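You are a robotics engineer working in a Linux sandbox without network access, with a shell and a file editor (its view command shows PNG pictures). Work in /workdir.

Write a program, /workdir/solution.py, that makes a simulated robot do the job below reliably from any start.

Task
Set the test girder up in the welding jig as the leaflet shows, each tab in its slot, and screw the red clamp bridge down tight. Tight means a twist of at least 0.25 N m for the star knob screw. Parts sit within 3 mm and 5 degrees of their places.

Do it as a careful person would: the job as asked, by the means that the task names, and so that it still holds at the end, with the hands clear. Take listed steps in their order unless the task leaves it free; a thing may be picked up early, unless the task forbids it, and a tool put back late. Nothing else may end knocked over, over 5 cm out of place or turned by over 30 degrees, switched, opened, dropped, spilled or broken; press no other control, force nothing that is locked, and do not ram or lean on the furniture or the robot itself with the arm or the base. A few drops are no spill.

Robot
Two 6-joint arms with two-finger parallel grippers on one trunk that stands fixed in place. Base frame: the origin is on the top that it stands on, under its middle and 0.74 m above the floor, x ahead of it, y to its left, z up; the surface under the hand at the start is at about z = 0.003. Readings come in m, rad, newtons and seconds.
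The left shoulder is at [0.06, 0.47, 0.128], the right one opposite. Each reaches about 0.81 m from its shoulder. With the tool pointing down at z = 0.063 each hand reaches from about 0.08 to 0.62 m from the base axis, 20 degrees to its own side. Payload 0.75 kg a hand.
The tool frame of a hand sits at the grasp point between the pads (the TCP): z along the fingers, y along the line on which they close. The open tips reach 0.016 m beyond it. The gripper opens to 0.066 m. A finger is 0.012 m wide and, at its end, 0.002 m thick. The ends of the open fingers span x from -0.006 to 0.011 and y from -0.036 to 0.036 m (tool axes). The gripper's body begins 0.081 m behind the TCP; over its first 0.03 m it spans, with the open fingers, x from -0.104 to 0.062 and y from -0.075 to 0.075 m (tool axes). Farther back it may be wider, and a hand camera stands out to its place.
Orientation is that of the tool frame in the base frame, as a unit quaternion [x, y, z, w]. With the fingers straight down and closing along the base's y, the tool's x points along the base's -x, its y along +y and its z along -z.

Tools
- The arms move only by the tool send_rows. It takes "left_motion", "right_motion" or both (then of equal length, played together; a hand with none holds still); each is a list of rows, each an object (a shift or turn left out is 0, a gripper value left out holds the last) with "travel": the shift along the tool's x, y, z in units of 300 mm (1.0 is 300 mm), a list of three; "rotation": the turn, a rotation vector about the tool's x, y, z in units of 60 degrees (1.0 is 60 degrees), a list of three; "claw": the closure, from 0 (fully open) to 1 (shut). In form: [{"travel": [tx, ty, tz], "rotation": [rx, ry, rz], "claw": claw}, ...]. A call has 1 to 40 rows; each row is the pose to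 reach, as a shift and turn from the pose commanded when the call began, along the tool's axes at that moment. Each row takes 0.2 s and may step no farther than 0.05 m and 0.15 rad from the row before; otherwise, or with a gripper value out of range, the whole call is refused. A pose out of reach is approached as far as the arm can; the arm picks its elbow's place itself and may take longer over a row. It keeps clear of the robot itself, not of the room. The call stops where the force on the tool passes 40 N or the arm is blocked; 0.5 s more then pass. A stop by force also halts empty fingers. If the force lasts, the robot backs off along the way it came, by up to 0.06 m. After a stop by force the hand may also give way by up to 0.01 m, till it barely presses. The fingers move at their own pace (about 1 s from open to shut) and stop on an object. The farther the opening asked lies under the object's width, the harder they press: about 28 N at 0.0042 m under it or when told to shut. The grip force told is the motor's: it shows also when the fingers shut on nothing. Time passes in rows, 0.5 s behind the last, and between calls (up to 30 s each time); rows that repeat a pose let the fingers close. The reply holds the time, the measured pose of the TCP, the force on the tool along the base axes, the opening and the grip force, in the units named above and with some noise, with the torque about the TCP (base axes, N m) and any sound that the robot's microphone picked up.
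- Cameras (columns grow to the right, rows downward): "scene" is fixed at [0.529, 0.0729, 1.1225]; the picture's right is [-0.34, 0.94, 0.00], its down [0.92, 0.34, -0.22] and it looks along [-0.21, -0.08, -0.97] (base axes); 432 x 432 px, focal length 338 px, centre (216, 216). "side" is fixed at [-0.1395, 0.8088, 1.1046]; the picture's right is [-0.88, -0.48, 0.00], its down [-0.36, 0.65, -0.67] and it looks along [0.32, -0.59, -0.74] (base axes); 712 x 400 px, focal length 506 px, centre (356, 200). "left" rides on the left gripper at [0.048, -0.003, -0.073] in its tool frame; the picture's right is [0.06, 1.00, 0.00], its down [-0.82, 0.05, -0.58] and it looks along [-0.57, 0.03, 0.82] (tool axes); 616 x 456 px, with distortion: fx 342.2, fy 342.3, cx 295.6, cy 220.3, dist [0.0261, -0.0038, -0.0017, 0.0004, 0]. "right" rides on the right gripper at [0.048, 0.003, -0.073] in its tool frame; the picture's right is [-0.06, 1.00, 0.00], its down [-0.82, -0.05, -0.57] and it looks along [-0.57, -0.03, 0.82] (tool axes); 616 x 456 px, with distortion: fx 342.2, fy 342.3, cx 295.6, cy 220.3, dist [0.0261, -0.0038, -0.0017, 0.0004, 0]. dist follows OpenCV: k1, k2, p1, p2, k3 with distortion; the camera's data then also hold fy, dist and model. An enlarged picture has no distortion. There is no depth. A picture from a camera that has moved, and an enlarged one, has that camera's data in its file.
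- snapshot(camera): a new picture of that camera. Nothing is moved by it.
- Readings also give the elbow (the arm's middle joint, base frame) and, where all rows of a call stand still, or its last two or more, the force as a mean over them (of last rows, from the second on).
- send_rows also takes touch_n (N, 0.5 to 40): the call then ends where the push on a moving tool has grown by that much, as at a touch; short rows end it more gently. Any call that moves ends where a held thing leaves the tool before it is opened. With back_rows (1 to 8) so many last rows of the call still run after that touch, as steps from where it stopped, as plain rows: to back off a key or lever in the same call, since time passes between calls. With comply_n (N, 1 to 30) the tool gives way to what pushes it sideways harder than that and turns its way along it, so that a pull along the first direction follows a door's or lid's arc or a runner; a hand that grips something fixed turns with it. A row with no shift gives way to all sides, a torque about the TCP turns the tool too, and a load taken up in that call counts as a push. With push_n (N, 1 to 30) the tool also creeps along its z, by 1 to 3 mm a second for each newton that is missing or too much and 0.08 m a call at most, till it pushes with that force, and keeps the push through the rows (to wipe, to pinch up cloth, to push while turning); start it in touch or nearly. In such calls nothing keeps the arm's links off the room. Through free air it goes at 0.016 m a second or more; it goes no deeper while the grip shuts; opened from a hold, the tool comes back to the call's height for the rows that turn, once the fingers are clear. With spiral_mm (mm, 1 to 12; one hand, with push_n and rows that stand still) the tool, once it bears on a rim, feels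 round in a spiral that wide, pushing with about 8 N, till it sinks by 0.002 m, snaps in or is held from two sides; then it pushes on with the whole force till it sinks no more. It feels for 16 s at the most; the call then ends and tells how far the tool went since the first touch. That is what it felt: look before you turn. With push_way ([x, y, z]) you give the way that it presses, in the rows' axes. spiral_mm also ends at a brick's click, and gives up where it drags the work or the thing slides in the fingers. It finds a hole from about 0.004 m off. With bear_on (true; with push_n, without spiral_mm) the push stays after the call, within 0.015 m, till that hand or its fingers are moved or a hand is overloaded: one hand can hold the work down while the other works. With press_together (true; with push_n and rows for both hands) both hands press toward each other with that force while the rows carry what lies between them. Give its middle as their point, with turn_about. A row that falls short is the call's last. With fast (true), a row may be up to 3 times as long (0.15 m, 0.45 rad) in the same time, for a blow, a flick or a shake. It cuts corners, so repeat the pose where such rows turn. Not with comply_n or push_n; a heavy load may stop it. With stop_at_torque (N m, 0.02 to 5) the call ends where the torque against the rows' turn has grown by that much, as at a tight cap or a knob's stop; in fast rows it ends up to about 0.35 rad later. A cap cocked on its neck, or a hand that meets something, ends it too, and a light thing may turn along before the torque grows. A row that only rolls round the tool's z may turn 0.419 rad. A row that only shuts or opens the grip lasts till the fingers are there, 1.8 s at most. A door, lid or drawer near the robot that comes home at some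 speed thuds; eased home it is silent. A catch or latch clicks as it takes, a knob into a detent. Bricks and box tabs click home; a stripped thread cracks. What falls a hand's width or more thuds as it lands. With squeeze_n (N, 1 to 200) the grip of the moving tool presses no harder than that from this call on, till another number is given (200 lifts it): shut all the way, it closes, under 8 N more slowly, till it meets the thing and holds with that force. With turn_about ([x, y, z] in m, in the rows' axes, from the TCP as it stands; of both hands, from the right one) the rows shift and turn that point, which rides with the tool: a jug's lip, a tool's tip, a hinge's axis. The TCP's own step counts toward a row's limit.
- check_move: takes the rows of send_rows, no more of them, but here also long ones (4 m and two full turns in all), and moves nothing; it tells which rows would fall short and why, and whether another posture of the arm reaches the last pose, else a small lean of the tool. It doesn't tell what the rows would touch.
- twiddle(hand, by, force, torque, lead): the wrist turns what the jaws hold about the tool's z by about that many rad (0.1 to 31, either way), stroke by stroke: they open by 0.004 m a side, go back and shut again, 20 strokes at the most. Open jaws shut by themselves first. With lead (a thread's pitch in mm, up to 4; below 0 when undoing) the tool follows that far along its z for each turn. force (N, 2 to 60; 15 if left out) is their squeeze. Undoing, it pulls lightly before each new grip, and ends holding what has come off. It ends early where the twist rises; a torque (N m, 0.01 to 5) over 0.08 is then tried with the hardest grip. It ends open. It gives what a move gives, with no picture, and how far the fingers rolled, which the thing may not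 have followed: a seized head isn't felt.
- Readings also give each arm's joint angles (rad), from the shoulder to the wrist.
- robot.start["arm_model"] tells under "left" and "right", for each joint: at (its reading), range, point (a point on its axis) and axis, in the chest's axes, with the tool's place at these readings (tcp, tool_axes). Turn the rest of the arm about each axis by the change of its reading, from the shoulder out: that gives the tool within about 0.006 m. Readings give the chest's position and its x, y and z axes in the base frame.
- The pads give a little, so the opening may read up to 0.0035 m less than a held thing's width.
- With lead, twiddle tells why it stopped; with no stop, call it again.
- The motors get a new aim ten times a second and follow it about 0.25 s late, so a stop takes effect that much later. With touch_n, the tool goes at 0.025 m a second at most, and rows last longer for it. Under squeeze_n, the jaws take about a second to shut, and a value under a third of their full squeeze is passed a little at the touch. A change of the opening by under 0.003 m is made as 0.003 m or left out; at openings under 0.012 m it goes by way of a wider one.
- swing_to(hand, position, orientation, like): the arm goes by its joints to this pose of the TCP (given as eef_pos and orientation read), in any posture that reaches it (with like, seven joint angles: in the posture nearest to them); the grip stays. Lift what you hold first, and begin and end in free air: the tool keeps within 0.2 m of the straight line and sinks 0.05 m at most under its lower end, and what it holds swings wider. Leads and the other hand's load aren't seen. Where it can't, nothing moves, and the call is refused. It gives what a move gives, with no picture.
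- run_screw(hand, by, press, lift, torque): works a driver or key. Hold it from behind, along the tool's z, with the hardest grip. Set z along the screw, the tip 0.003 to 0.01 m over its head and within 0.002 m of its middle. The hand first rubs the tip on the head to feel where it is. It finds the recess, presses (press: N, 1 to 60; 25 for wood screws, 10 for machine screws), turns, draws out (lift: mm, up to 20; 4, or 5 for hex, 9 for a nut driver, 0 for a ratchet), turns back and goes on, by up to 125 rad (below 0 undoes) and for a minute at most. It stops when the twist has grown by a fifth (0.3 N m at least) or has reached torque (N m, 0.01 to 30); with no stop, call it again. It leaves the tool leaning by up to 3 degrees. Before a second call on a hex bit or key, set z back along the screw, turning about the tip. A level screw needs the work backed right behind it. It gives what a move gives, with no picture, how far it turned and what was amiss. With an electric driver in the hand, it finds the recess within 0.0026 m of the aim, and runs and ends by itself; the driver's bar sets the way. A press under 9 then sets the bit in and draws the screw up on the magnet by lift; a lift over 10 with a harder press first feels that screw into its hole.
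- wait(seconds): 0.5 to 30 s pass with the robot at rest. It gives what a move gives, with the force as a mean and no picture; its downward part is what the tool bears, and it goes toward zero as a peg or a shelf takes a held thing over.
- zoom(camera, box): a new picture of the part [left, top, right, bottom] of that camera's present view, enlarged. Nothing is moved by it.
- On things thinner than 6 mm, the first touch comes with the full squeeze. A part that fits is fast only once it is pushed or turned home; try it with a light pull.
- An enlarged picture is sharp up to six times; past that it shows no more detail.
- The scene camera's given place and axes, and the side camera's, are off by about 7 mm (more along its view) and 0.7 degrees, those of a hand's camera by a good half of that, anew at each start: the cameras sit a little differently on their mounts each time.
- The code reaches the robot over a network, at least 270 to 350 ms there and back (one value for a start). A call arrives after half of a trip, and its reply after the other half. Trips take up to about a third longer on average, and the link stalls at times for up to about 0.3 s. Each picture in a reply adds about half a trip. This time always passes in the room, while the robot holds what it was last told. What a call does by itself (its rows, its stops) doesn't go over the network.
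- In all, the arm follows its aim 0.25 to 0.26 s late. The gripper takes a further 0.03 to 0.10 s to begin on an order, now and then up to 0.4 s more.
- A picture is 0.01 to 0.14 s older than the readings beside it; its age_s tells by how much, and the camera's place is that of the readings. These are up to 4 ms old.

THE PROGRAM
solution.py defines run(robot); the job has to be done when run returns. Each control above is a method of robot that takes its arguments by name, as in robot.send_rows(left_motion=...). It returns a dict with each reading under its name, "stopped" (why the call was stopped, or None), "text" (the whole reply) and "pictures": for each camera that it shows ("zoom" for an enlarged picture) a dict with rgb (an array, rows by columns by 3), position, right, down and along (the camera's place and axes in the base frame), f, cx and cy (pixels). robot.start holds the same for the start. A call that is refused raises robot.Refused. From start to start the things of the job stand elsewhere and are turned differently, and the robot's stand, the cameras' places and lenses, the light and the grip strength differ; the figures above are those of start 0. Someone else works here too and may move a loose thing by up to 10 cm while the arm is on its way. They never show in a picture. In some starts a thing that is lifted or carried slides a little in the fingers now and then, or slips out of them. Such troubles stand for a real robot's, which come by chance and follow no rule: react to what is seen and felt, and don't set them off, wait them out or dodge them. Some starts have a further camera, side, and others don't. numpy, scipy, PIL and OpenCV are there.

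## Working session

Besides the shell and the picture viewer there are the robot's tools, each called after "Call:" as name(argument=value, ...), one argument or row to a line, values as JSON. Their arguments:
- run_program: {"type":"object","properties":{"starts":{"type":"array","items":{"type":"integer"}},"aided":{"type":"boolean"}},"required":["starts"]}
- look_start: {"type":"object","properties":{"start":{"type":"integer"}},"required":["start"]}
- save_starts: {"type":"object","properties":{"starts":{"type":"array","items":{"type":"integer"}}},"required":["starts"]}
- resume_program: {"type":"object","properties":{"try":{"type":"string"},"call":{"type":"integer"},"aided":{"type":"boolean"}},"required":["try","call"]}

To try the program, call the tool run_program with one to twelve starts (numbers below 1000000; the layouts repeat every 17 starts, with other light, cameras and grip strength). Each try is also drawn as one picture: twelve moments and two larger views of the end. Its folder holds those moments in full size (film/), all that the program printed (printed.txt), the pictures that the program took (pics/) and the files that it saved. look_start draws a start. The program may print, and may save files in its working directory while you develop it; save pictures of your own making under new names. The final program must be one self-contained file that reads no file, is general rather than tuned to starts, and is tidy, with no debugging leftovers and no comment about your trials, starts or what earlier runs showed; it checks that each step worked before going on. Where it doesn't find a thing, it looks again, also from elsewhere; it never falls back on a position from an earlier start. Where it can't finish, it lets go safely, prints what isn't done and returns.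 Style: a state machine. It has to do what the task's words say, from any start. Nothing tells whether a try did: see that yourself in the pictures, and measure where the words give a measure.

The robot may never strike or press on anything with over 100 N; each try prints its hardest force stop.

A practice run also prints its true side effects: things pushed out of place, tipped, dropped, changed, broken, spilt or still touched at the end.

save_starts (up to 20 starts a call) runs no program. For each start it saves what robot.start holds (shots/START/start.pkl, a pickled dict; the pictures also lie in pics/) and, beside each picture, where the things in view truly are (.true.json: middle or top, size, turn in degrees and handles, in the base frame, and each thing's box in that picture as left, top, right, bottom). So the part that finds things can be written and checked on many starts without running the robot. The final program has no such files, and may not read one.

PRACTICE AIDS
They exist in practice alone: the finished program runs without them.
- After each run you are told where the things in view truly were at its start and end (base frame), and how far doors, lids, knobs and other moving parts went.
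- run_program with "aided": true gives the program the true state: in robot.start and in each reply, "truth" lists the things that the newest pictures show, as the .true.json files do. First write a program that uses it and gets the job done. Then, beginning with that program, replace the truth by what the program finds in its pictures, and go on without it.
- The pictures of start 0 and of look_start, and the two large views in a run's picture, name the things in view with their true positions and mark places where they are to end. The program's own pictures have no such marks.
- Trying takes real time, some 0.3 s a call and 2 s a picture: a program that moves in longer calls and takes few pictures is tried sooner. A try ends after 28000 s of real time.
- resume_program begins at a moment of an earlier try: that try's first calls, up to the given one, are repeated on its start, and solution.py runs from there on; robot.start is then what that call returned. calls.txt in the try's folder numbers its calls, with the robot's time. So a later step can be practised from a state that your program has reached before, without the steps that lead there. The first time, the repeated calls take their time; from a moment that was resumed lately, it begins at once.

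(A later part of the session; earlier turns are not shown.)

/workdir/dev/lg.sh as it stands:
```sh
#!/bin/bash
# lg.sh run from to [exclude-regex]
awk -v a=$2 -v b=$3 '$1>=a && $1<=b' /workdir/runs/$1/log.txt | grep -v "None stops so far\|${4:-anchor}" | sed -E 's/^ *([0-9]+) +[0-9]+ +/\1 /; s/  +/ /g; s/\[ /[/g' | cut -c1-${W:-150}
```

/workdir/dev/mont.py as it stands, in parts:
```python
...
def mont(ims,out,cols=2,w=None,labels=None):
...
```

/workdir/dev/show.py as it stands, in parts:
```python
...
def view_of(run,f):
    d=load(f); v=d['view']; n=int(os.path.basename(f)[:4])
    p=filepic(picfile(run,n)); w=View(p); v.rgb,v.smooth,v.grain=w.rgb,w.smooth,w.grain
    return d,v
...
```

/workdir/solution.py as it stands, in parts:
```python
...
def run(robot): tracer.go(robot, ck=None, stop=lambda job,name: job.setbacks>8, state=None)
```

```bash
cd /workdir; cat > dev/sum.sh <<'E'
#!/bin/bash
# sum.sh run : one line per move, with troubles
awk '/== grasp|TROUBLE|VERIFY.*(LEANS|not seated)|== search|== give_up|== finish|== straighten|== put_back|STOP|Traceback|Error|cpu|sound|stopped/' /workdir/runs/$1/log.txt | grep -v "torque grew" | sed -E 's/^ *([0-9]+) +[0-9]+ +/\1 /; s/  +/ /g; s/\[ /[/g; s/\.([] ])/\1/g; s/== grasp //; s/(left|right) /\1:/; s/left:/L /; s/right:/R /; s/stop disc/disc/; s/star knob //; s/cost /c/' | cut -c1-${W:-130}
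E
chmod +x dev/sum.sh; for r in runs/022*; do echo "## $r"; dev/sum.sh $(basename $r); done
```

```text
## runs/022_start68
13 cpu 17 s
53 cpu 52 s
55 R disc [297 -487 27] -> jig [50 -75 0] lean 1/0 c0.2
92 R disc [456 -92 27] -> jig [0 -125 0] lean 0/0 c0.3
122 R disc [210 -422 27] -> jig [-50 -75 0] lean 11/10 c0.4
160 R disc [583 -381 27] -> jig [50 75 0] lean 20/20 c0.4
198 R disc [82 -128 27] -> jig [-50 75 0] lean 31/29 c1.0
228 == search 
258 cpu 12 s
258 == search 
259 == search 
260 == search 
261 == search 
262 == search 
263 == search 
264 == search 
265 == search 
266 == search 
266 STOP
## runs/022_start69
13 cpu 18 s
117 cpu 152 s
119 L disc [391 259 27] -> jig [0 125 0] lean 0/0 c0.1
153 R disc [183 -341 27] -> jig [0 -125 0] lean 9/10 c0.4
230 call send_rows {'push_n': 7, 'push_way': [0.05, -0.02, 1.0], 'spiral_mm': 2.5} stopped in row 3 (R hand): it sank and bears ag
253 call send_rows {'push_n': 7, 'push_way': [0.05, -0.02, 1.0], 'spiral_mm': 2.5} stopped in row 3 (R hand): it sank and bears ag
259 !! TROUBLE the disc does not go into its seat
260 == put_back 
282 VERIFY disc not seated [-0.6 0.8 0 ] [0.1 -0.4 0 ]°
285 R disc [282 -94 32] -> jig [0 -125 0] lean 11/10 c0.4
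310 call send_rows {} stopped in row 16 (R hand): the force on the tool passed its limit at 40 N (the readings are from after the 
311 !! TROUBLE the R arm stopped: stopped in row 16 (right hand): the force on the tool passed its limit at 40 N (the readings are
312 == put_back 
313 call send_rows {} stopped in row 3 (R hand): the force on the tool passed its limit at 43 N (the readings are from after the s
314 !! TROUBLE the R arm stopped: stopped in row 3 (right hand): the force on the tool passed its limit at 43 N (the readings are 
315 == put_back 
316 call send_rows {} stopped in row 3 (R hand): the force on the tool passed its limit at 46 N (the readings are from after the s
317 !! TROUBLE the R arm stopped: stopped in row 3 (right hand): the force on the tool passed its limit at 46 N (the readings are 
318 == put_back 
319 call send_rows {} stopped in row 3 (R hand): the force on the tool passed its limit at 46 N (the readings are from after the s
320 !! TROUBLE the R arm stopped: stopped in row 3 (right hand): the force on the tool passed its limit at 46 N (the readings are 
321 == put_back 
322 call send_rows {} stopped in row 3 (R hand): the force on the tool passed its limit at 46 N (the readings are from after the s
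323 !! TROUBLE the R arm stopped: stopped in row 3 (right hand): the force on the tool passed its limit at 46 N (the readings are 
324 == put_back 
325 call send_rows {} stopped in row 3 (R hand): the force on the tool passed its limit at 44 N (the readings are from after the s
326 !! TROUBLE the R arm stopped: stopped in row 3 (right hand): the force on the tool passed its limit at 44 N (the readings are 
327 == put_back 
351 VERIFY disc not seated [0.6 0.2 0.1] [0.4 0 0 ]°
351 STOP
## runs/022_start70
13 cpu 18 s
53 R disc [315 -432 27] -> jig [50 -75 0] lean 0/0 c0.2
101 L disc [436 60 27] -> jig [50 75 0] lean 10/10 c0.2
135 R disc [452 -32 27] -> jig [0 -125 0] lean 9/10 c0.3
172 R disc [538 -234 27] -> jig [-50 -75 0] lean 9/10 c0.5
206 L disc [96 -35 27] -> jig [-50 75 0] lean 30/29 c1.4
239 cpu 71 s
239 == search 
243 R disc [58 -147 27] -> jig [0 125 0] lean 39/40 c3.5
285 R brass stud [453 -193 80] -> jig [50 -125 0] lean 0/0 c0.2
322 L bottom flange [230 392 22] -> jig [0 0 0] lean 0/0 c0.3
360 L web [389 391 40] -> jig [0 0 6] lean 0/0 c0.3
413 L stiffener [456 458 39] -> jig [16 28 6] lean 0/0 c0.2
450 L stiffener [457 503 39] -> jig [16 -28 6] lean 0/0 c0.3
487 L stiffener [456 368 40] -> jig [-16 28 6] lean 0/0 c0.4
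523 L stiffener [456 413 39] -> jig [-16 -28 6] lean 0/0 c0.4
560 L end plate [455 278 40] -> jig [0 96 6] lean 0/0 c0.2
594 L end plate [456 323 40] -> jig [0 -96 6] lean 10/10 c0.4
632 L top flange [322 390 22] -> jig [0 0 66] lean 0/0 c0.3
674 R clamp bridge [141 -288 79] -> jig [0 0 0] lean 10/10 c2.0
713 R screw [464 -464 22] -> jig [50 0 94] lean 42/40 c1.8
795 R screw [524 -335 22] -> jig [-50 0 94] lean 24/59 c2.4
1036 == finish 
## runs/022_start71
13 cpu 19 s
55 L disc [405 127 27] -> jig [50 75 0] lean 1/0 c0.2
86 R disc [467 -443 27] -> jig [50 -75 0] lean 0/0 c0.2
95 call send_rows {} stopped in row 5 (R hand): the held thing left the tool; the commanded pose is now the measured one stopped i
96 !! TROUBLE the R arm stopped: stopped in row 5 (right hand): the held thing left the tool; the commanded pose is now the measur
97 == search 
109 R disc [469 -444 27] -> jig [50 -75 0] lean 0/0 c0.2
146 R disc [344 -147 27] -> jig [0 -125 0] lean 0/0 c0.3
178 R disc [430 -63 27] -> jig [-50 -75 0] lean 9/10 c0.4
209 L disc [160 -87 25] -> jig [0 125 0] lean 21/20 c0.8
247 R disc [27 -149 27] -> jig [-50 75 0] lean 40/40 c1.6
277 !! TROUBLE the disc does not go into its seat
278 == put_back 
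301 VERIFY disc not seated [0.2 1.1 0.2] [0.4 0.1 -0 ]°
304 R disc [293 -208 33] -> jig [-50 75 0] lean 19/20 c0.8
339 R brass stud [445 -206 80] -> jig [50 -125 0] lean 0/0 c0.2
374 L bottom flange [210 374 22] -> jig [0 0 0] lean 0/0 c0.3
411 L web [370 377 40] -> jig [0 0 6] lean 0/0 c0.3
451 L stiffener [434 490 39] -> jig [16 28 6] lean 0/0 c0.2
488 L stiffener [435 445 39] -> jig [16 -28 6] lean 1/0 c0.3
523 L stiffener [437 355 40] -> jig [-16 28 6] lean 0/0 c0.4
559 L stiffener [436 400 39] -> jig [-16 -28 6] lean 1/0 c0.4
595 L end plate [438 264 39] -> jig [0 96 6] lean 1/0 c0.2
636 L end plate [437 309 39] -> jig [0 -96 6] lean 10/10 c0.4
677 L top flange [300 376 23] -> jig [0 0 66] lean 0/0 c0.3
713 R clamp bridge [119 -334 12] -> block [-5 -60 46] lean 6/89 c6.8
732 VERIFY clamp bridge not seated [3.6 -5.1 0.1] [-0 -0.3 -2 ]°
735 R clamp bridge [442 -270 124] -> jig [0 0 0] lean 10/10 c1.3
775 R screw [383 -464 24] -> jig [50 0 94] lean 40/40 c1.8
821 R screw [185 -314 20] -> jig [-50 0 94] lean 22/59 c2.2
1066 == finish 
```

```bash
cd /workdir; W=170 dev/lg.sh 022_start68 0 56 "follow\|claw\|fingers\|sync\|anchor [lr]" | grep -v "find.*s $" | head -30; echo; W=170 dev/lg.sh 022_start68 56 266 "follow\|claw\|fingers\|sync\|anchor\|GAUGE\|HOLD\|advance" | grep  "find\|== inspect\|== search\|== choose" | head -60
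```

```text
2 == survey 
13 anchor scene jig OK s0.88 a300 st1.0 [0.2 -5.9 5.6] [0.2 0. -0.1]°
13 find clamp bridge 1.5s 0.90[242. -261. 79.] t0
13 find brass stud 1.5s
13 find stop disc 2.1s 0.95[576. -313. 27.] t0 0.92[455. -91. 27.] t3 0.85[210. -422. 28.] t5 0.84[296. -487. 28.] t7 0.82[582. -380. 28.] t5 0.81[83. -128. 27.] t0
13 find star knob screw 4.7s 0.74[332. -480. 19.] t83
13 cpu 17 s
13 == learn_arms 
51 find brass stud 1.6s
51 find star knob screw 9.7s
51 find brass stud 1.3s
51 find star knob screw 6.3s
51 find brass stud 1.7s
51 find star knob screw 7.9s
51 find brass stud 2.1s
51 find star knob screw 9.2s
53 find brass stud 1.6s 0.50[450. -244. 80.] t0
53 find star knob screw 7.6s 0.44[570. -316. 10.] t177
53 cpu 52 s
53 == choose 
53 == inspect right stop disc [296. -487. 28.] -> jig [50. -75. 0.] lean 7/0 cost 0.2
55 track r stop disc None g0 m5 s0.89 a7 st0.2 at [209.7 -422. 27.5] 
55 track r star knob screw True g0 m8 s0.47 a27 st1.0 [0.9 -0.8 -0.8] [-12.7 -2.9 2.3]° at [332.9 -480.6 18.9] 
55 find stop disc 1.0s 0.70[297. -487. 28.] t1
55 track r stop disc True g0 m35 s0.66 a43 st0.0 [0. 0. -0.] [0.1 -0.1 0. ]° at [296.7 -487.3 27.7] 
55 == grasp right stop disc [297. -487. 27.] -> jig [50. -75. 0.] lean 1/0 cost 0.2

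89 == choose 
89 == inspect right stop disc [455. -91. 27.] -> jig [0. -125. 0.] lean 3/0 cost 0.2
92 find stop disc 1.1s 0.75[456. -91. 26.] t0
119 == choose 
119 == inspect right stop disc [210. -422. 28.] -> jig [-50. -75. 0.] lean 15/10 cost 0.3
122 find stop disc 1.0s 0.70[209. -423. 25.] t1
157 == choose 
157 == inspect right stop disc [582. -380. 28.] -> jig [50. 75. 0.] lean 21/20 cost 0.5
160 find stop disc 1.1s 0.82[583. -381. 28.] t0
195 == choose 
195 == inspect right stop disc [83. -128. 27.] -> jig [-50. 75. 0.] lean 30/29 cost 1.1
198 find stop disc 0.9s 0.73[82. -128. 25.] t0
228 == choose 
228 == search 
231 find stop disc 0.9s
231 find stop disc 1.1s
233 find stop disc 0.8s
233 find stop disc 1.0s
244 find stop disc 1.3s
246 find stop disc 1.1s
248 find stop disc 0.7s
250 find stop disc 1.7s
252 find stop disc 0.1s
254 find stop disc 0.1s
256 find stop disc 0.1s
258 find stop disc 1.1s 0.57[581. -313. 22.] t1
258 == choose 
258 == search 
259 find stop disc 0.8s 0.60[581. -313. 22.] t1
259 == choose 
259 == search 
260 find stop disc 0.8s 0.56[582. -313. 22.] t1
260 == choose 
260 == search 
261 find stop disc 0.8s 0.57[575. -314. 30.] t0
261 == choose 
261 == search 
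262 find stop disc 0.8s 0.56[575. -315. 30.] t0
262 == choose 
262 == search 
263 find stop disc 0.8s 0.60[582. -313. 22.] t1
263 == choose 
263 == search 
264 find stop disc 0.8s 0.59[575. -315. 30.] t0
264 == choose 
264 == search 
265 find stop disc 0.8s 0.58[575. -314. 30.] t0
265 == choose 
265 == search 
266 find stop disc 0.8s 0.60[576. -314. 29.] t0
266 == choose 
266 == search 
```

View /workdir/runs/022_start68/film.png

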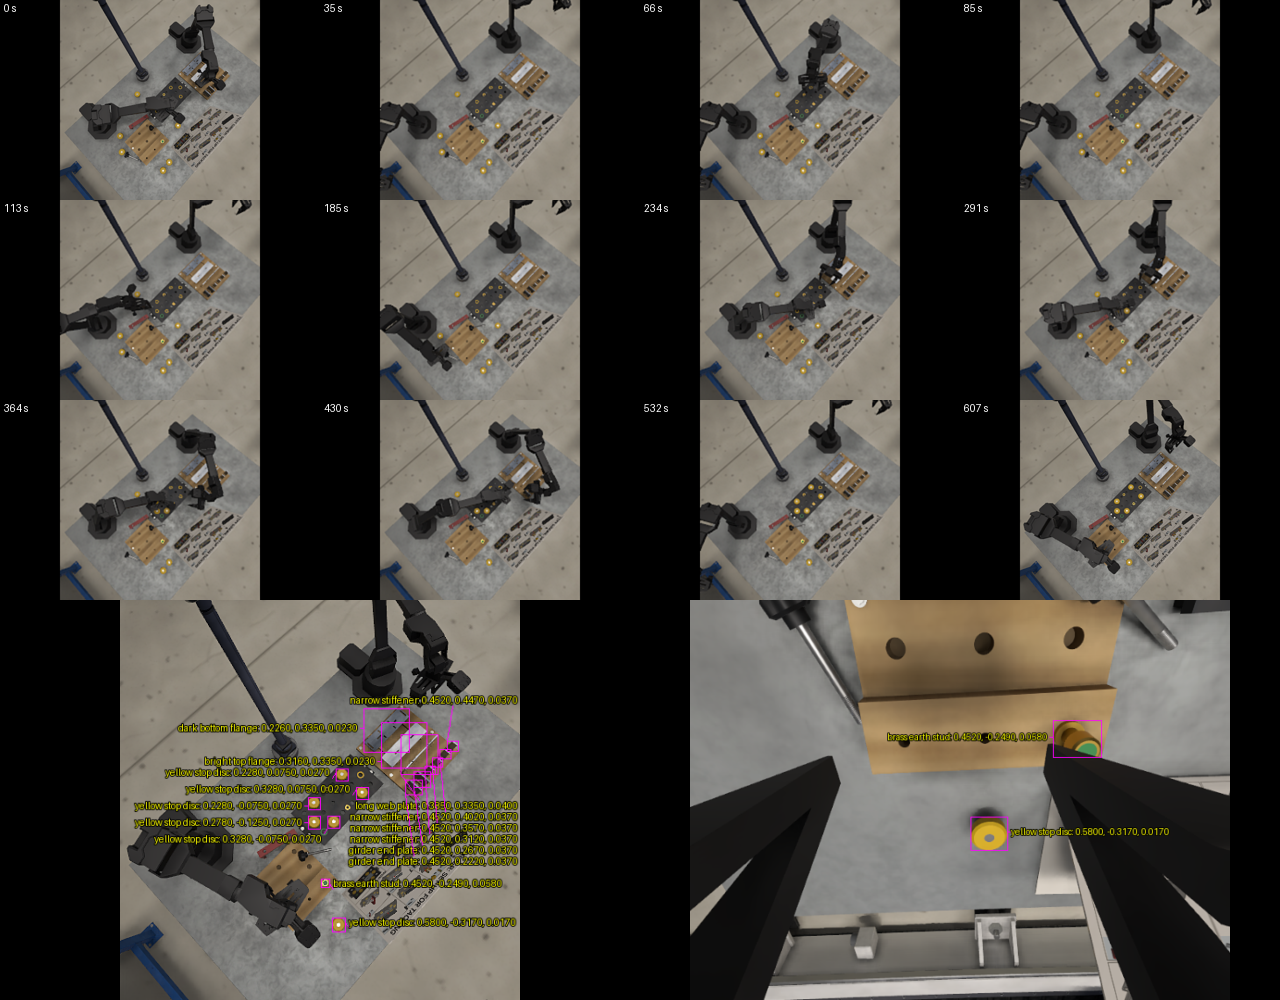

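```bash
cd /workdir; W=170 dev/lg.sh 022_start69 0 119 "follow\|claw\|fingers\|sync\|anchor [lr]" | grep -v "find.*s$" | head -30; echo; W=150 dev/lg.sh 022_start69 160 260 "claw\|anchor" | grep  "GAUGE\|advance\|call\|==" | head -40; python dev/show.py 022_start69 3 420 164:all:full 165:all:full 175:all:full 176:all:full 306:all:full 305:all:full 2>&1 | tail -1; ls runs/022_start69/fit | awk -F_ '$1>150 && $1<185' | tr '\n' ' '
```

```text
2 == survey 
13 anchor scene jig OK s0.80 a259 st1.8 [-10.6 4. 8.6] [-0.2 -0.4 -0.2]°
13 find clamp bridge 1.7s 0.86[362. -306. 79.] t0
13 find brass stud 1.8s 0.66[434. -96. 80.] t0
13 find stop disc 2.5s 0.81[121. 62. 8.] t177 0.79[152. -269. 27.] t1 0.79[392. 259. 27.] t4 0.78[96. -178. 10.] t169 0.78[83. -264. 27.] t5 0.75[183. -343. 27.] t0
13 find star knob screw 4.4s 0.56[525. -203. 22.] t81
13 cpu 18 s
13 == learn_arms 
117 cpu 152 s
117 == choose 
117 == inspect left stop disc [392. 259. 27.] -> jig [0. 125. 0.] lean 4/0 cost 0.1
119 find stop disc 1.0s 0.75[392. 259. 25.] t0
119 track l stop disc True g0 m40 s0.70 a46 st0.0 [-0. 0. 0.] [0. -0. 0.]° at [392. 258.9 25.4] 
119 == grasp left stop disc [391. 259. 27.] -> jig [0. 125. 0.] lean 0/0 cost 0.1

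160 advance right 3 short -0.3 miss [0.4 0.1 -0.4] [-0.2 0.2 0.1]° w61.1 F [1. 1. 5.]
162 == carry 
168 GAUGE toes [2. -2.9 44.6] turn [0.1 -0.6 -0.1] hold [0.3 0.6 -0.1] [0.1 0. -0.1]°
168 == line_up 
173 GAUGE toes [5.7 -0. 29.2] turn [0.8 -1.1 -0.4] hold [-0.6 -0.2 0.5] [-0.3 -0.5 -0.1]°
178 GAUGE toes [4.5 0.8 27.7] turn [1.2 1.7 -0.7] hold [-0.1 0.1 -0. ] [0.2 2.3 0. ]°
183 GAUGE toes [2.1 0. 29.9] turn [1.9 5.2 -0.3] hold [0.8 0. -0.6] [-0.2 5.8 -0. ]°
183 == insert 
185 advance right 2 short 23.2 miss [8.3 -1.9 23.2] [0.9 -0.5 -0.7]° w41.4 F [15. 11. 14.]
187 GAUGE toes [7.4 -1. 23.6] turn [1.8 3.6 -0.6] hold [0.2 -0. -0.3] [0.3 4.3 0. ]°
190 GAUGE toes [6.4 -1.9 27.1] turn [1.5 4.4 -0.3] hold [0.3 -0.1 -0.5] [0. 0.7 -0.1]°
190 == line_up 
195 GAUGE toes [7.8 -3.4 28.7] turn [-0.3 -0. 0.2] hold [0.1 -0.3 0.6] [0.3 0.6 -0. ]°
200 GAUGE toes [7.5 -2.4 29.4] turn [-0.1 -0.5 -0. ] hold [-0.3 0.4 0.1] [0. 0.1 -0.1]°
205 GAUGE toes [7.6 -1.7 30. ] turn [0.3 -1.4 0.1] hold [-0. -0.1 -0. ] [-0.2 -0.7 -0. ]°
205 == insert 
206 advance right 1 short 30.0 miss [6.6 -1.9 30. ] [0.3 -1.4 0.1]° w41.4 F [19. 5. 22.]
207 call send_rows {'push_n': 7, 'push_way': [0.06, -0.02, 1.0], 'spiral_mm': 2.5} None the right tool went since the first touch: [0.0023, -0.0005, -
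210 GAUGE toes [7.4 -1.2 28.7] turn [0.1 1.5 -3. ] hold [0.4 0.4 -0.3] [-0.3 0.2 0. ]°
213 GAUGE toes [5.5 0.6 32.6] turn [0.1 1.5 -3.2] hold [-0.1 -0.3 -0.2] [0.4 0. 0. ]°
213 == line_up 
218 GAUGE toes [6.2 0.1 30.8] turn [0.6 -0.1 -0.2] hold [0.3 -0. 0.3] [0.1 0.6 -0. ]°
223 GAUGE toes [6.8 0.2 32. ] turn [0.8 -1.7 -0.1] hold [-0.5 0. 0.1] [-0.2 -1. -0.1]°
228 GAUGE toes [6.4 -0.3 30.5] turn [0.5 -0.1 -0.3] hold [-0. 0.1 0.2] [0.1 0.6 -0.1]°
228 == insert 
229 advance right 1 short 30.4 miss [6.2 -0.9 30.4] [0.7 -0.4 -0.2]° w41.4 F [19. 11. 25.]
230 call send_rows {'push_n': 7, 'push_way': [0.05, -0.02, 1.0], 'spiral_mm': 2.5} stopped in row 3 (right hand): it sank and bears again, or is held 
233 GAUGE toes [11.3 -3.5 26.1] turn [-1.7 0.5 -1.2] hold [0.2 -0.3 -0.3] [0.3 0.7 -0.1]°
236 GAUGE toes [9.2 -3.4 28. ] turn [-1.6 0.2 -0.9] hold [0.1 0.1 -0.3] [-0.4 -0.3 0. ]°
236 == line_up 
241 GAUGE toes [6. -0.5 31.4] turn [0.6 0. -0.5] hold [-0.2 0.2 0.8] [0.2 0.4 -0. ]°
246 GAUGE toes [6.8 -0.1 32.1] turn [0.9 -1.8 0. ] hold [-0.2 -0.2 -0.5] [-0.4 -0.9 -0.1]°
251 GAUGE toes [6.5 -0.4 30.7] turn [0.6 -0.4 -0.2] hold [0.2 0.2 0.3] [0.1 0.3 0. ]°
251 == insert 
252 advance right 1 short 30.5 miss [6.3 -0.9 30.5] [0.6 -0.4 -0.2]° w41.4 F [19. 8. 25.]
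253 call send_rows {'push_n': 7, 'push_way': [0.05, -0.02, 1.0], 'spiral_mm': 2.5} stopped in row 3 (right hand): it sank and bears again, or is held 
256 GAUGE toes [14.3 -8.3 21.4] turn [-2.3 0. -0.3] hold [0.2 -0.2 -0.2] [0. 0.8 -0. ]°
259 GAUGE toes [10.9 -7.1 25.8] turn [-2.6 -0.1 0.3] hold [-0. 0.2 -0.4] [-0.1 -0.4 -0. ]°
259 == recover 
260 call wait {'seconds': 1} None 
IndexError: list index out of range
0151_anchor.pkl 0151_track_disc.pkl 0153_anchor.pkl 0153_find_disc.pkl 0153_track_bridge.pkl 0153_track_disc.pkl 0156_anchor.pkl 0156_track_disc.pkl 0163_anchor.pkl 0163_track_disc.pkl 0167_anchor.pkl 0167_track_disc.pkl 0168_anchor.pkl 0168_track_disc.pkl 0172_anchor.pkl 0172_track_disc.pkl 0173_anchor.pkl 0173_track_disc.pkl 0177_anchor.pkl 0177_track_disc.pkl 0178_anchor.pkl 0178_track_disc.pkl 0182_anchor.pkl 0182_track_disc.pkl 0183_anchor.pkl 0183_track_disc.pkl 
```

```bash
cd /workdir; python dev/show.py 022_start69 3 420 167:all:full 168:all:full 183:all:full 151:all:full 153:all:full 156:all:full 2>&1 | tail -1; W=170 dev/lg.sh 022_start69 13 117 "follow\|claw\|fingers\|sync\|anchor" | awk '{print $1}' | uniq | tr '\n' ' '
```

```text
13 52 54 56 58 60 62 64 66 68 70 72 74 76 78 80 82 84 86 88 90 92 94 96 99 101 103 105 107 109 111 113 115 117 
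```

View /tmp/s.png

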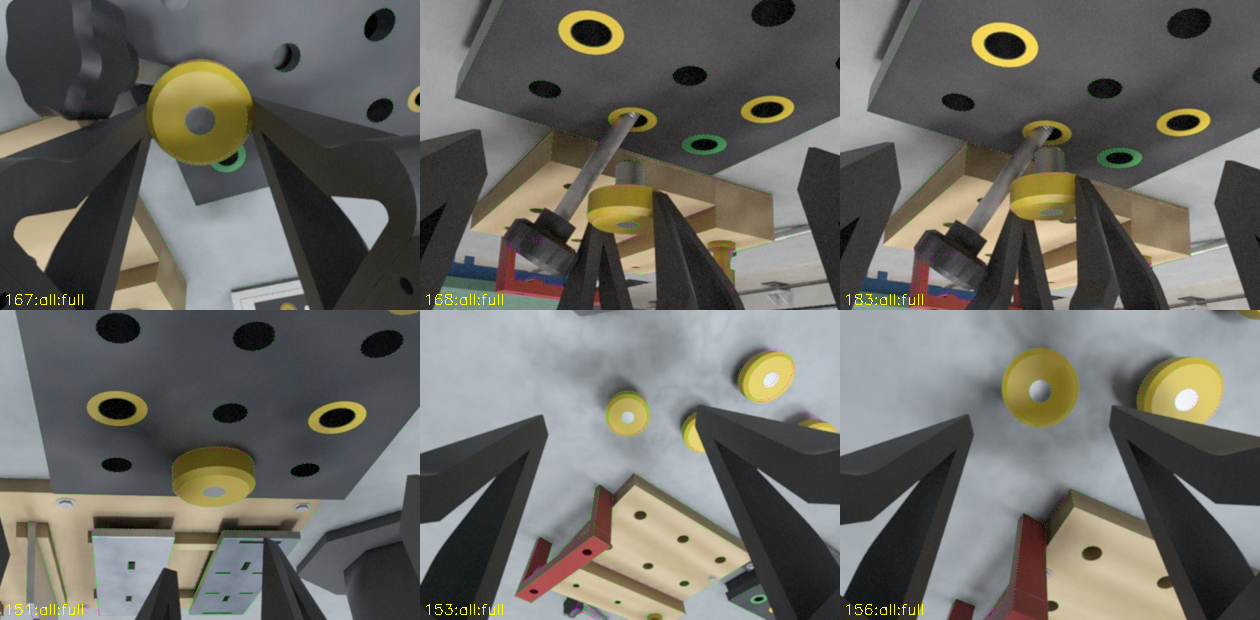

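```bash
cd /workdir; W=150 dev/lg.sh 022_start71 247 280 "claw\|anchor" | grep  "GAUGE\|advance\|call\|==\|HOLD\|follow" | head -40; python dev/show.py 022_start71 3 420 247:all:full 250:all:full 257:all:full 261:all:full 262:all:full 267:all:full 2>&1 | tail -1;  ls runs/022_start71/fit | awk -F_ '$1>245 && $1<280 && /track/' | tr '\n' ' '; echo; W=170 dev/lg.sh 022_start70 0 14 "follow\|claw\|fingers\|sync\|anchor [lr]"; W=170 dev/lg.sh 022_start70 236 243 "claw"
```

```text
247 == grasp right stop disc [27. -149. 27.] -> jig [-50. 75. 0.] lean 40/40 cost 1.6
248 follow right 1 miss [1. -0.3 -1.1] [-0. 0. -0.2]° at [69. -160. 68.] w65.8 F [6. 7. -2.]
251 follow right 3 miss [-0.3 0.8 -0.1] [-0.1 0.4 0.1]° at [52. -155. 50.] w60.8 F [2. 1. 5.]
254 advance right 3 short 0.5 miss [0.7 0.3 0.1] [-0.1 -0.1 0.2]° w60.8 F [2. 1. 5.]
256 follow right 1 miss [0.2 -0.2 -1.4] [-0.3 -0.1 -0.3]° at [40. -152. 54.] w41.4 F [-0. -0. -9.]
256 == carry 
257 HOLD [0.3 0.3 0.4] [0.3 0.2 0.1]°
258 follow left 2 miss [-0.8 -3.9 7.2] [0.9 -0.4 -0.4]° at [178. 721. 258.] w60.8 F [-4. -8. -7.]
259 follow right 2 miss [0.4 -0.5 -0.7] [-0.2 -0.4 0.5]° at [226. 104. 89.] w41.4 F [-9. -17. -2.]
260 follow left 1 miss [3.2 1.2 -5.4] [0.3 0.2 0.2]° at [301. 242. 133.] w60.8 F [2. 1. 5.]
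263 GAUGE toes [1.7 -0.5 43.5] turn [-0.6 0.3 0.5] hold [-0.9 1.5 0.2] [0.5 0.2 0.7]°
263 == line_up 
264 follow right 3 miss [-0.5 -0.2 -2.5] [-0.3 -0.2 -0.2]° at [223. 104. 68.] w41.4 F [3. 3. 2.]
265 follow right 3 miss [-0.2 -0.2 0.3] [-0. -0.1 0.1]° at [224. 104. 71.] w41.4 F [2. 3. 3.]
267 GAUGE toes [-1.6 -1.3 25.2] turn [-0.3 0.7 0.1] hold [0.2 -1.5 0.1] [0.5 0.3 0.5]°
268 follow right 3 miss [0.3 -0.2 0.1] [0.3 0. 0. ]° at [225. 104. 71.] w41.4 F [2. 3. 2.]
270 GAUGE toes [0.2 -0.2 24.9] turn [0.2 0.1 0. ] hold [-0.2 -0.2 0.3] [0.1 -0. 0. ]°
270 == insert 
272 advance right 2 short 17.1 miss [-0.7 0.3 17.1] [0.4 0.5 0.1]° w41.4 F [5. 1. 9.]
274 GAUGE toes [-0.3 0.4 18.2] turn [-0. -0.8 0. ] hold [0.4 0.2 -0.9] [-0.4 -1.2 -0.4]°
275 follow right 1 miss [-1.5 -0.8 -2.1] [-0.5 0.3 0.5]° at [223. 104. 68.] w41.4 F [-1. -1. -8.]
277 GAUGE toes [-2.1 -1. 23.3] turn [-1. -0.6 0.6] hold [0.1 0.1 -0.6] [0.2 -0.5 0.2]°
277 == recover 
278 call wait {'seconds': 1} None 
278 == put_back 
279 follow right 1 miss [0. -0.6 -3.4] [-0.4 -0. -0.3]° at [223. 104. 86.] w41.4 F [-0. -0. -8.]
280 follow right 2 miss [0.6 2.5 -0. ] [0.9 -0.3 -0.3]° at [303. -197. 87.] w41.4 F [0. 2. 1.]
IndexError: list index out of range
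0247_track_disc.pkl 0250_track_disc.pkl 0257_track_disc.pkl 0262_track_disc.pkl 0263_track_disc.pkl 0266_track_disc.pkl 0267_track_disc.pkl 0269_track_disc.pkl 0270_track_disc.pkl 0273_track_disc.pkl 0274_track_disc.pkl 0276_track_disc.pkl 0277_track_disc.pkl 
2 == survey 
13 anchor scene jig OK s0.85 a295 st1.2 [-0.5 6.4 -9. ] [-0.2 -0.1 -0. ]°
13 find clamp bridge 1.6s 0.91[141. -288. 79.] t0
13 find brass stud 1.5s 0.73[453. -193. 80.] t0
13 find stop disc 2.2s 0.96[96. -35. 27.] t2 0.90[539. -234. 27.] t0 0.84[453. -32. 27.] t0 0.84[315. -432. 27.] t0 0.82[436. 60. 27.] t0 0.76[58. -147. 7.] t179
13 find star knob screw 5.8s 0.72[464. -464. 20.] t82 0.68[524. -336. 20.] t82
13 cpu 18 s
13 == learn_arms 
237 follow left 2 miss [0.1 0.2 0.5] [-0.1 -0. -0.1]° at [263. 123. 86.] w60.9 F [-9. 10. -2.]
237 == verify 
238 anchor left jig OK s0.82 a258 st1.4 [0.1 -0.2 -0.5] [0.1 0.1 -0.1]°
239 anchor right jig OK s0.85 a226 st0.2 [0.1 -0. 0. ] [-0. 0. 0.]°
239 track l+r stop disc True g1 m190/201 s0.78 a169 st1.0 [-0.1 0.2 -0.3] [0.2 -0.2 14.9]° at [230.2 131.6 37.1] ERR [-0.1 -0.2 0.1] tilt 0/0
239 VERIFY stop disc seated [-0.1 -0.2 0. ] [0. 0. 0.]°
239 == choose 
239 cpu 71 s
239 == search 
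240 follow right 1 miss [-2. 0.1 -1.3] [0.2 0.1 0.1]° at [114. -239. 197.] w66.0 F [1. 9. 3.]
241 anchor right jig OK s0.81 a49 st0.3 [-0. 0.1 -0.1] [0. 0. 0.]°
241 track r clamp bridge True g0 m35 s0.81 a36 st0.5 [-0.1 -1.6 0.7] [-1.1 0.2 0.1]° at [141. -288.2 79.7] 
241 find stop disc 0.9s 0.93[58. -147. 28.] t0
241 track r stop disc True g0 m43 s0.85 a41 st0.0 [0. -0. 0.1] [-0. -0. 0.]° at [58.1 -147.4 28.4] ERR [0.2 -1.3 1.4] tilt 0/1
241 == choose 
241 == inspect right stop disc [58. -147. 27.] -> jig [0. 125. 0.] lean 39/40 cost 3.5
242 follow right 1 miss [1.7 -0.2 0.1] [0.4 -0.1 -0.1]° at [158. -106. 125.] w66.0 F [-5. -12. -2.]
243 track r clamp bridge True g0 m42 s0.73 a49 st1.6 [-0.1 -0.1 -2.4] [1.3 -0.3 0.8]° at [140.6 -290. 77.2] 
243 find stop disc 1.0s 0.85[58. -147. 28.] t0
243 track r stop disc True g0 m43 s0.78 a45 st0.0 [0. 0. 0.] [0. -0. -0.]° at [58.3 -146.7 27.6] ERR [0.4 -0.4 0.6] tilt 0/0
243 == grasp right stop disc [58. -147. 27.] -> jig [0. 125. 0.] lean 39/40 cost 3.5
```

```bash
cd /workdir; ls runs/022_start68/fit | grep "find_screw" | tr '\n' ' '; ls runs/022_start69/fit | grep "find_screw" | tr '\n' ' '; python - <<'E'
import sys; sys.path[:0]=['/workdir/dev']
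from show import *
ims=[];lab=[]
for run,ns in(('022_start68',(53,231,233,246,248,258)),('022_start69',(54,56,58,60,62,64))):
    for n in ns:
        f=glob.glob(f'/workdir/runs/{run}/fit/{n:04d}_find*.pkl')
        if not f: continue
        d,v=view_of(run,f[0]); g=np.clip(v.rgb/255,0,1)**0.7*255
        ims.append(cv2.resize(g[:,:,::-1].astype(np.uint8),(412,305),interpolation=cv2.INTER_AREA)); lab.append('%s %d'%(run[-2:],n))
mont(ims,'/tmp/s.png',3,None,lab)
E
```

```text
0013_find_screw.pkl 0021_find_screw.pkl 0027_find_screw.pkl 0040_find_screw.pkl 0046_find_screw.pkl 0053_find_screw.pkl 0013_find_screw.pkl 0021_find_screw.pkl 0027_find_screw.pkl 0040_find_screw.pkl 0047_find_screw.pkl 0054_find_screw.pkl 0056_find_screw.pkl 0058_find_screw.pkl 0060_find_screw.pkl 0062_find_screw.pkl 0064_find_screw.pkl 0066_find_screw.pkl 0068_find_screw.pkl 0070_find_screw.pkl 0072_find_screw.pkl 0074_find_screw.pkl 0076_find_screw.pkl 0078_find_screw.pkl 0080_find_screw.pkl 0082_find_screw.pkl 0084_find_screw.pkl 0086_find_screw.pkl 0088_find_screw.pkl 0090_find_screw.pkl 0092_find_screw.pkl 0094_find_screw.pkl 0096_find_screw.pkl 0099_find_screw.pkl 0101_find_screw.pkl 0103_find_screw.pkl 0105_find_screw.pkl 0107_find_screw.pkl 0109_find_screw.pkl 0111_find_screw.pkl 0113_find_screw.pkl 0115_find_screw.pkl 0117_find_screw.pkl 
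```

View /tmp/s.png

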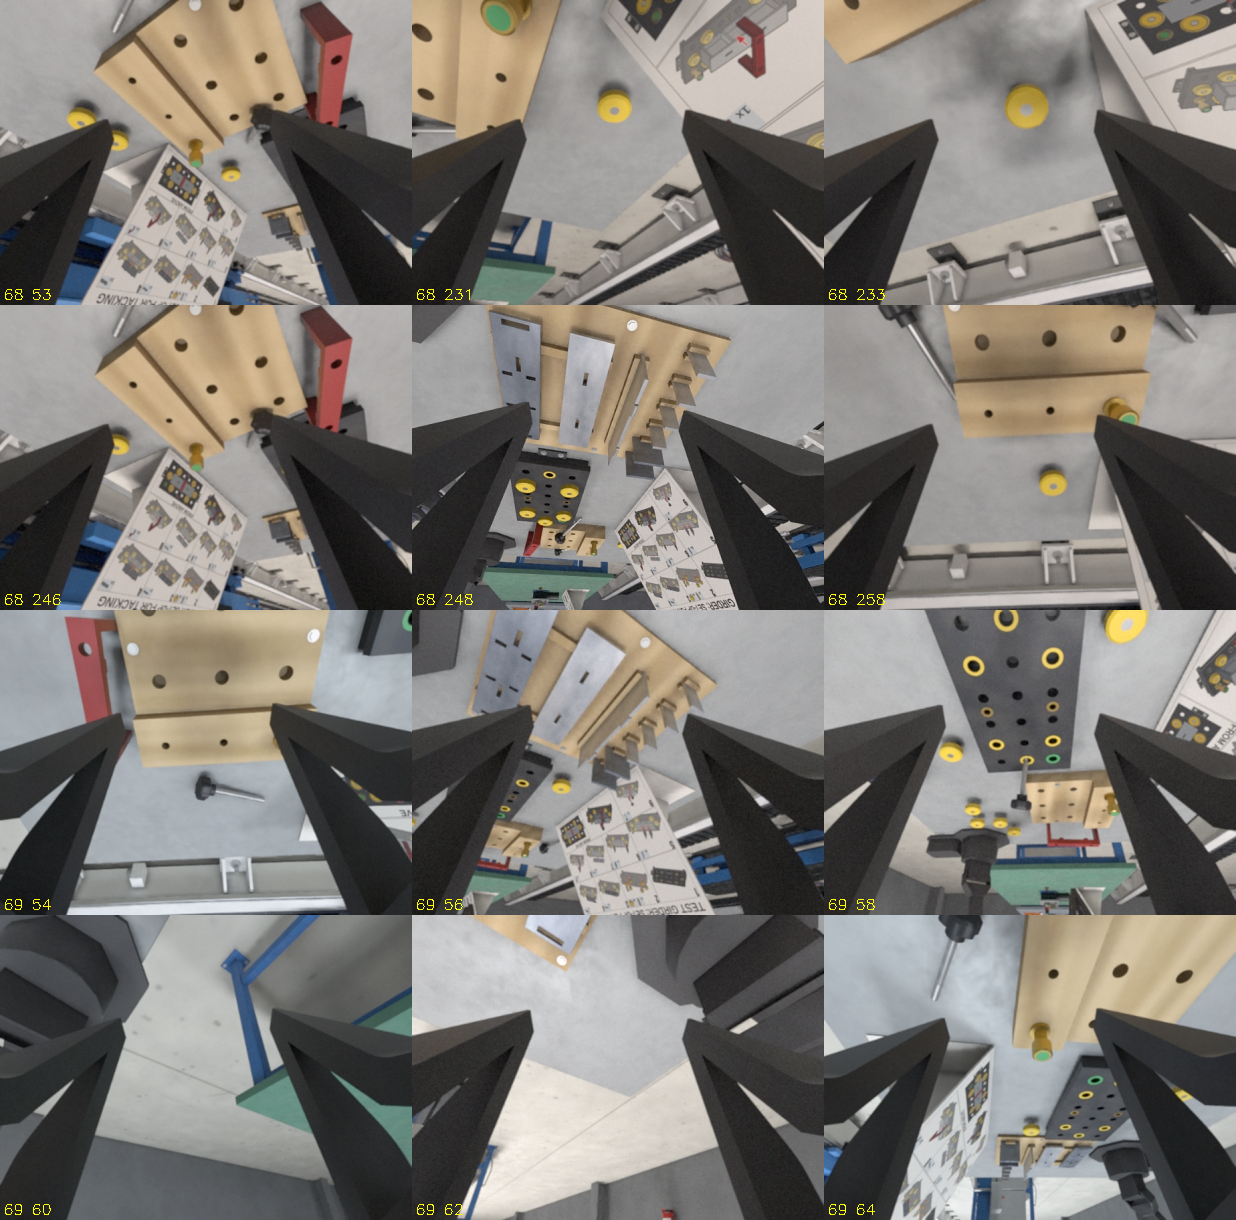

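```bash
cd /workdir; ls; wc -l src/*.py; ls dev; ls runs | tail -20
```

```text
dev
pics
runs
shots
solution.py
src
src_v1
src_v2
src_v3
src_v4
start0
   171 src/a_geom.py
   205 src/b_shape.py
   284 src/c_models.py
   458 src/d_vision.py
   338 src/e_arm.py
   329 src/f_world.py
   325 src/g_plan.py
   199 src/h_crew.py
   420 src/i_job.py
  2729 total
D16.pkl
P1.pkl
P2.pkl
V2.pkl
V3.pkl
__pycache__
a.png
b.png
bench.py
bench2.py
blockfit.py
build.py
c.png
cal6.pkl
cal6b.pkl
ed.py
exp1.py
exp2.py
fric.py
fric2.py
fx17.pkl
fx18.pkl
fx19.pkl
fx20.pkl
fx21.pkl
fx22.pkl
fx23.pkl
fx24.pkl
fx25.pkl
fx26.pkl
fx27.pkl
fx28.pkl
fx29.pkl
fx30.pkl
fx31.pkl
fx32.pkl
im17.png
im18.png
im19.png
im20.png
im21.png
im22.png
im23.png
im24.png
im25.png
im26.png
im27.png
im28.png
im29.png
im30.png
im31.png
im32.png
kin3.pkl
lg.sh
m1.png
m2.png
mini.py
mont.py
o1.txt
o2.txt
pairs.py
parts.py
plan_test.py
pm.py
pt17.pkl
pt18.pkl
pt19.pkl
pt20.pkl
pt21.pkl
pt22.pkl
pt23.pkl
pt24.pkl
pt25.pkl
pt26.pkl
pt27.pkl
pt28.pkl
pt29.pkl
pt30.pkl
pt31.pkl
pt32.pkl
rackfit.py
rackfit2.py
refs.py
scene.py
show.py
sol.sh
starfit.py
sum.sh
t1.py
t10.py
t11.py
t12.py
t13.py
t14.py
t15.py
t16.py
t17.py
t18.py
t19.py
t2.py
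t20.py
t21.py
t22.py
t23.py
t24.py
t25.py
t26.py
t27.py
t28.py
t29.py
t3.py
t4.py
t40.py
t41.py
t5.py
t6.py
t7.py
t8.py
t9.py
tracer.py
util.py
why.py
012_start19
013_start19
014_start19
015_start36
015_start39
015_start41
015_start47
016_start36
017_start53
017_start56
017_start58
017_start64
018_start58
019_start58
020_start58
021_start58
022_start68
022_start69
022_start70
022_start71
```

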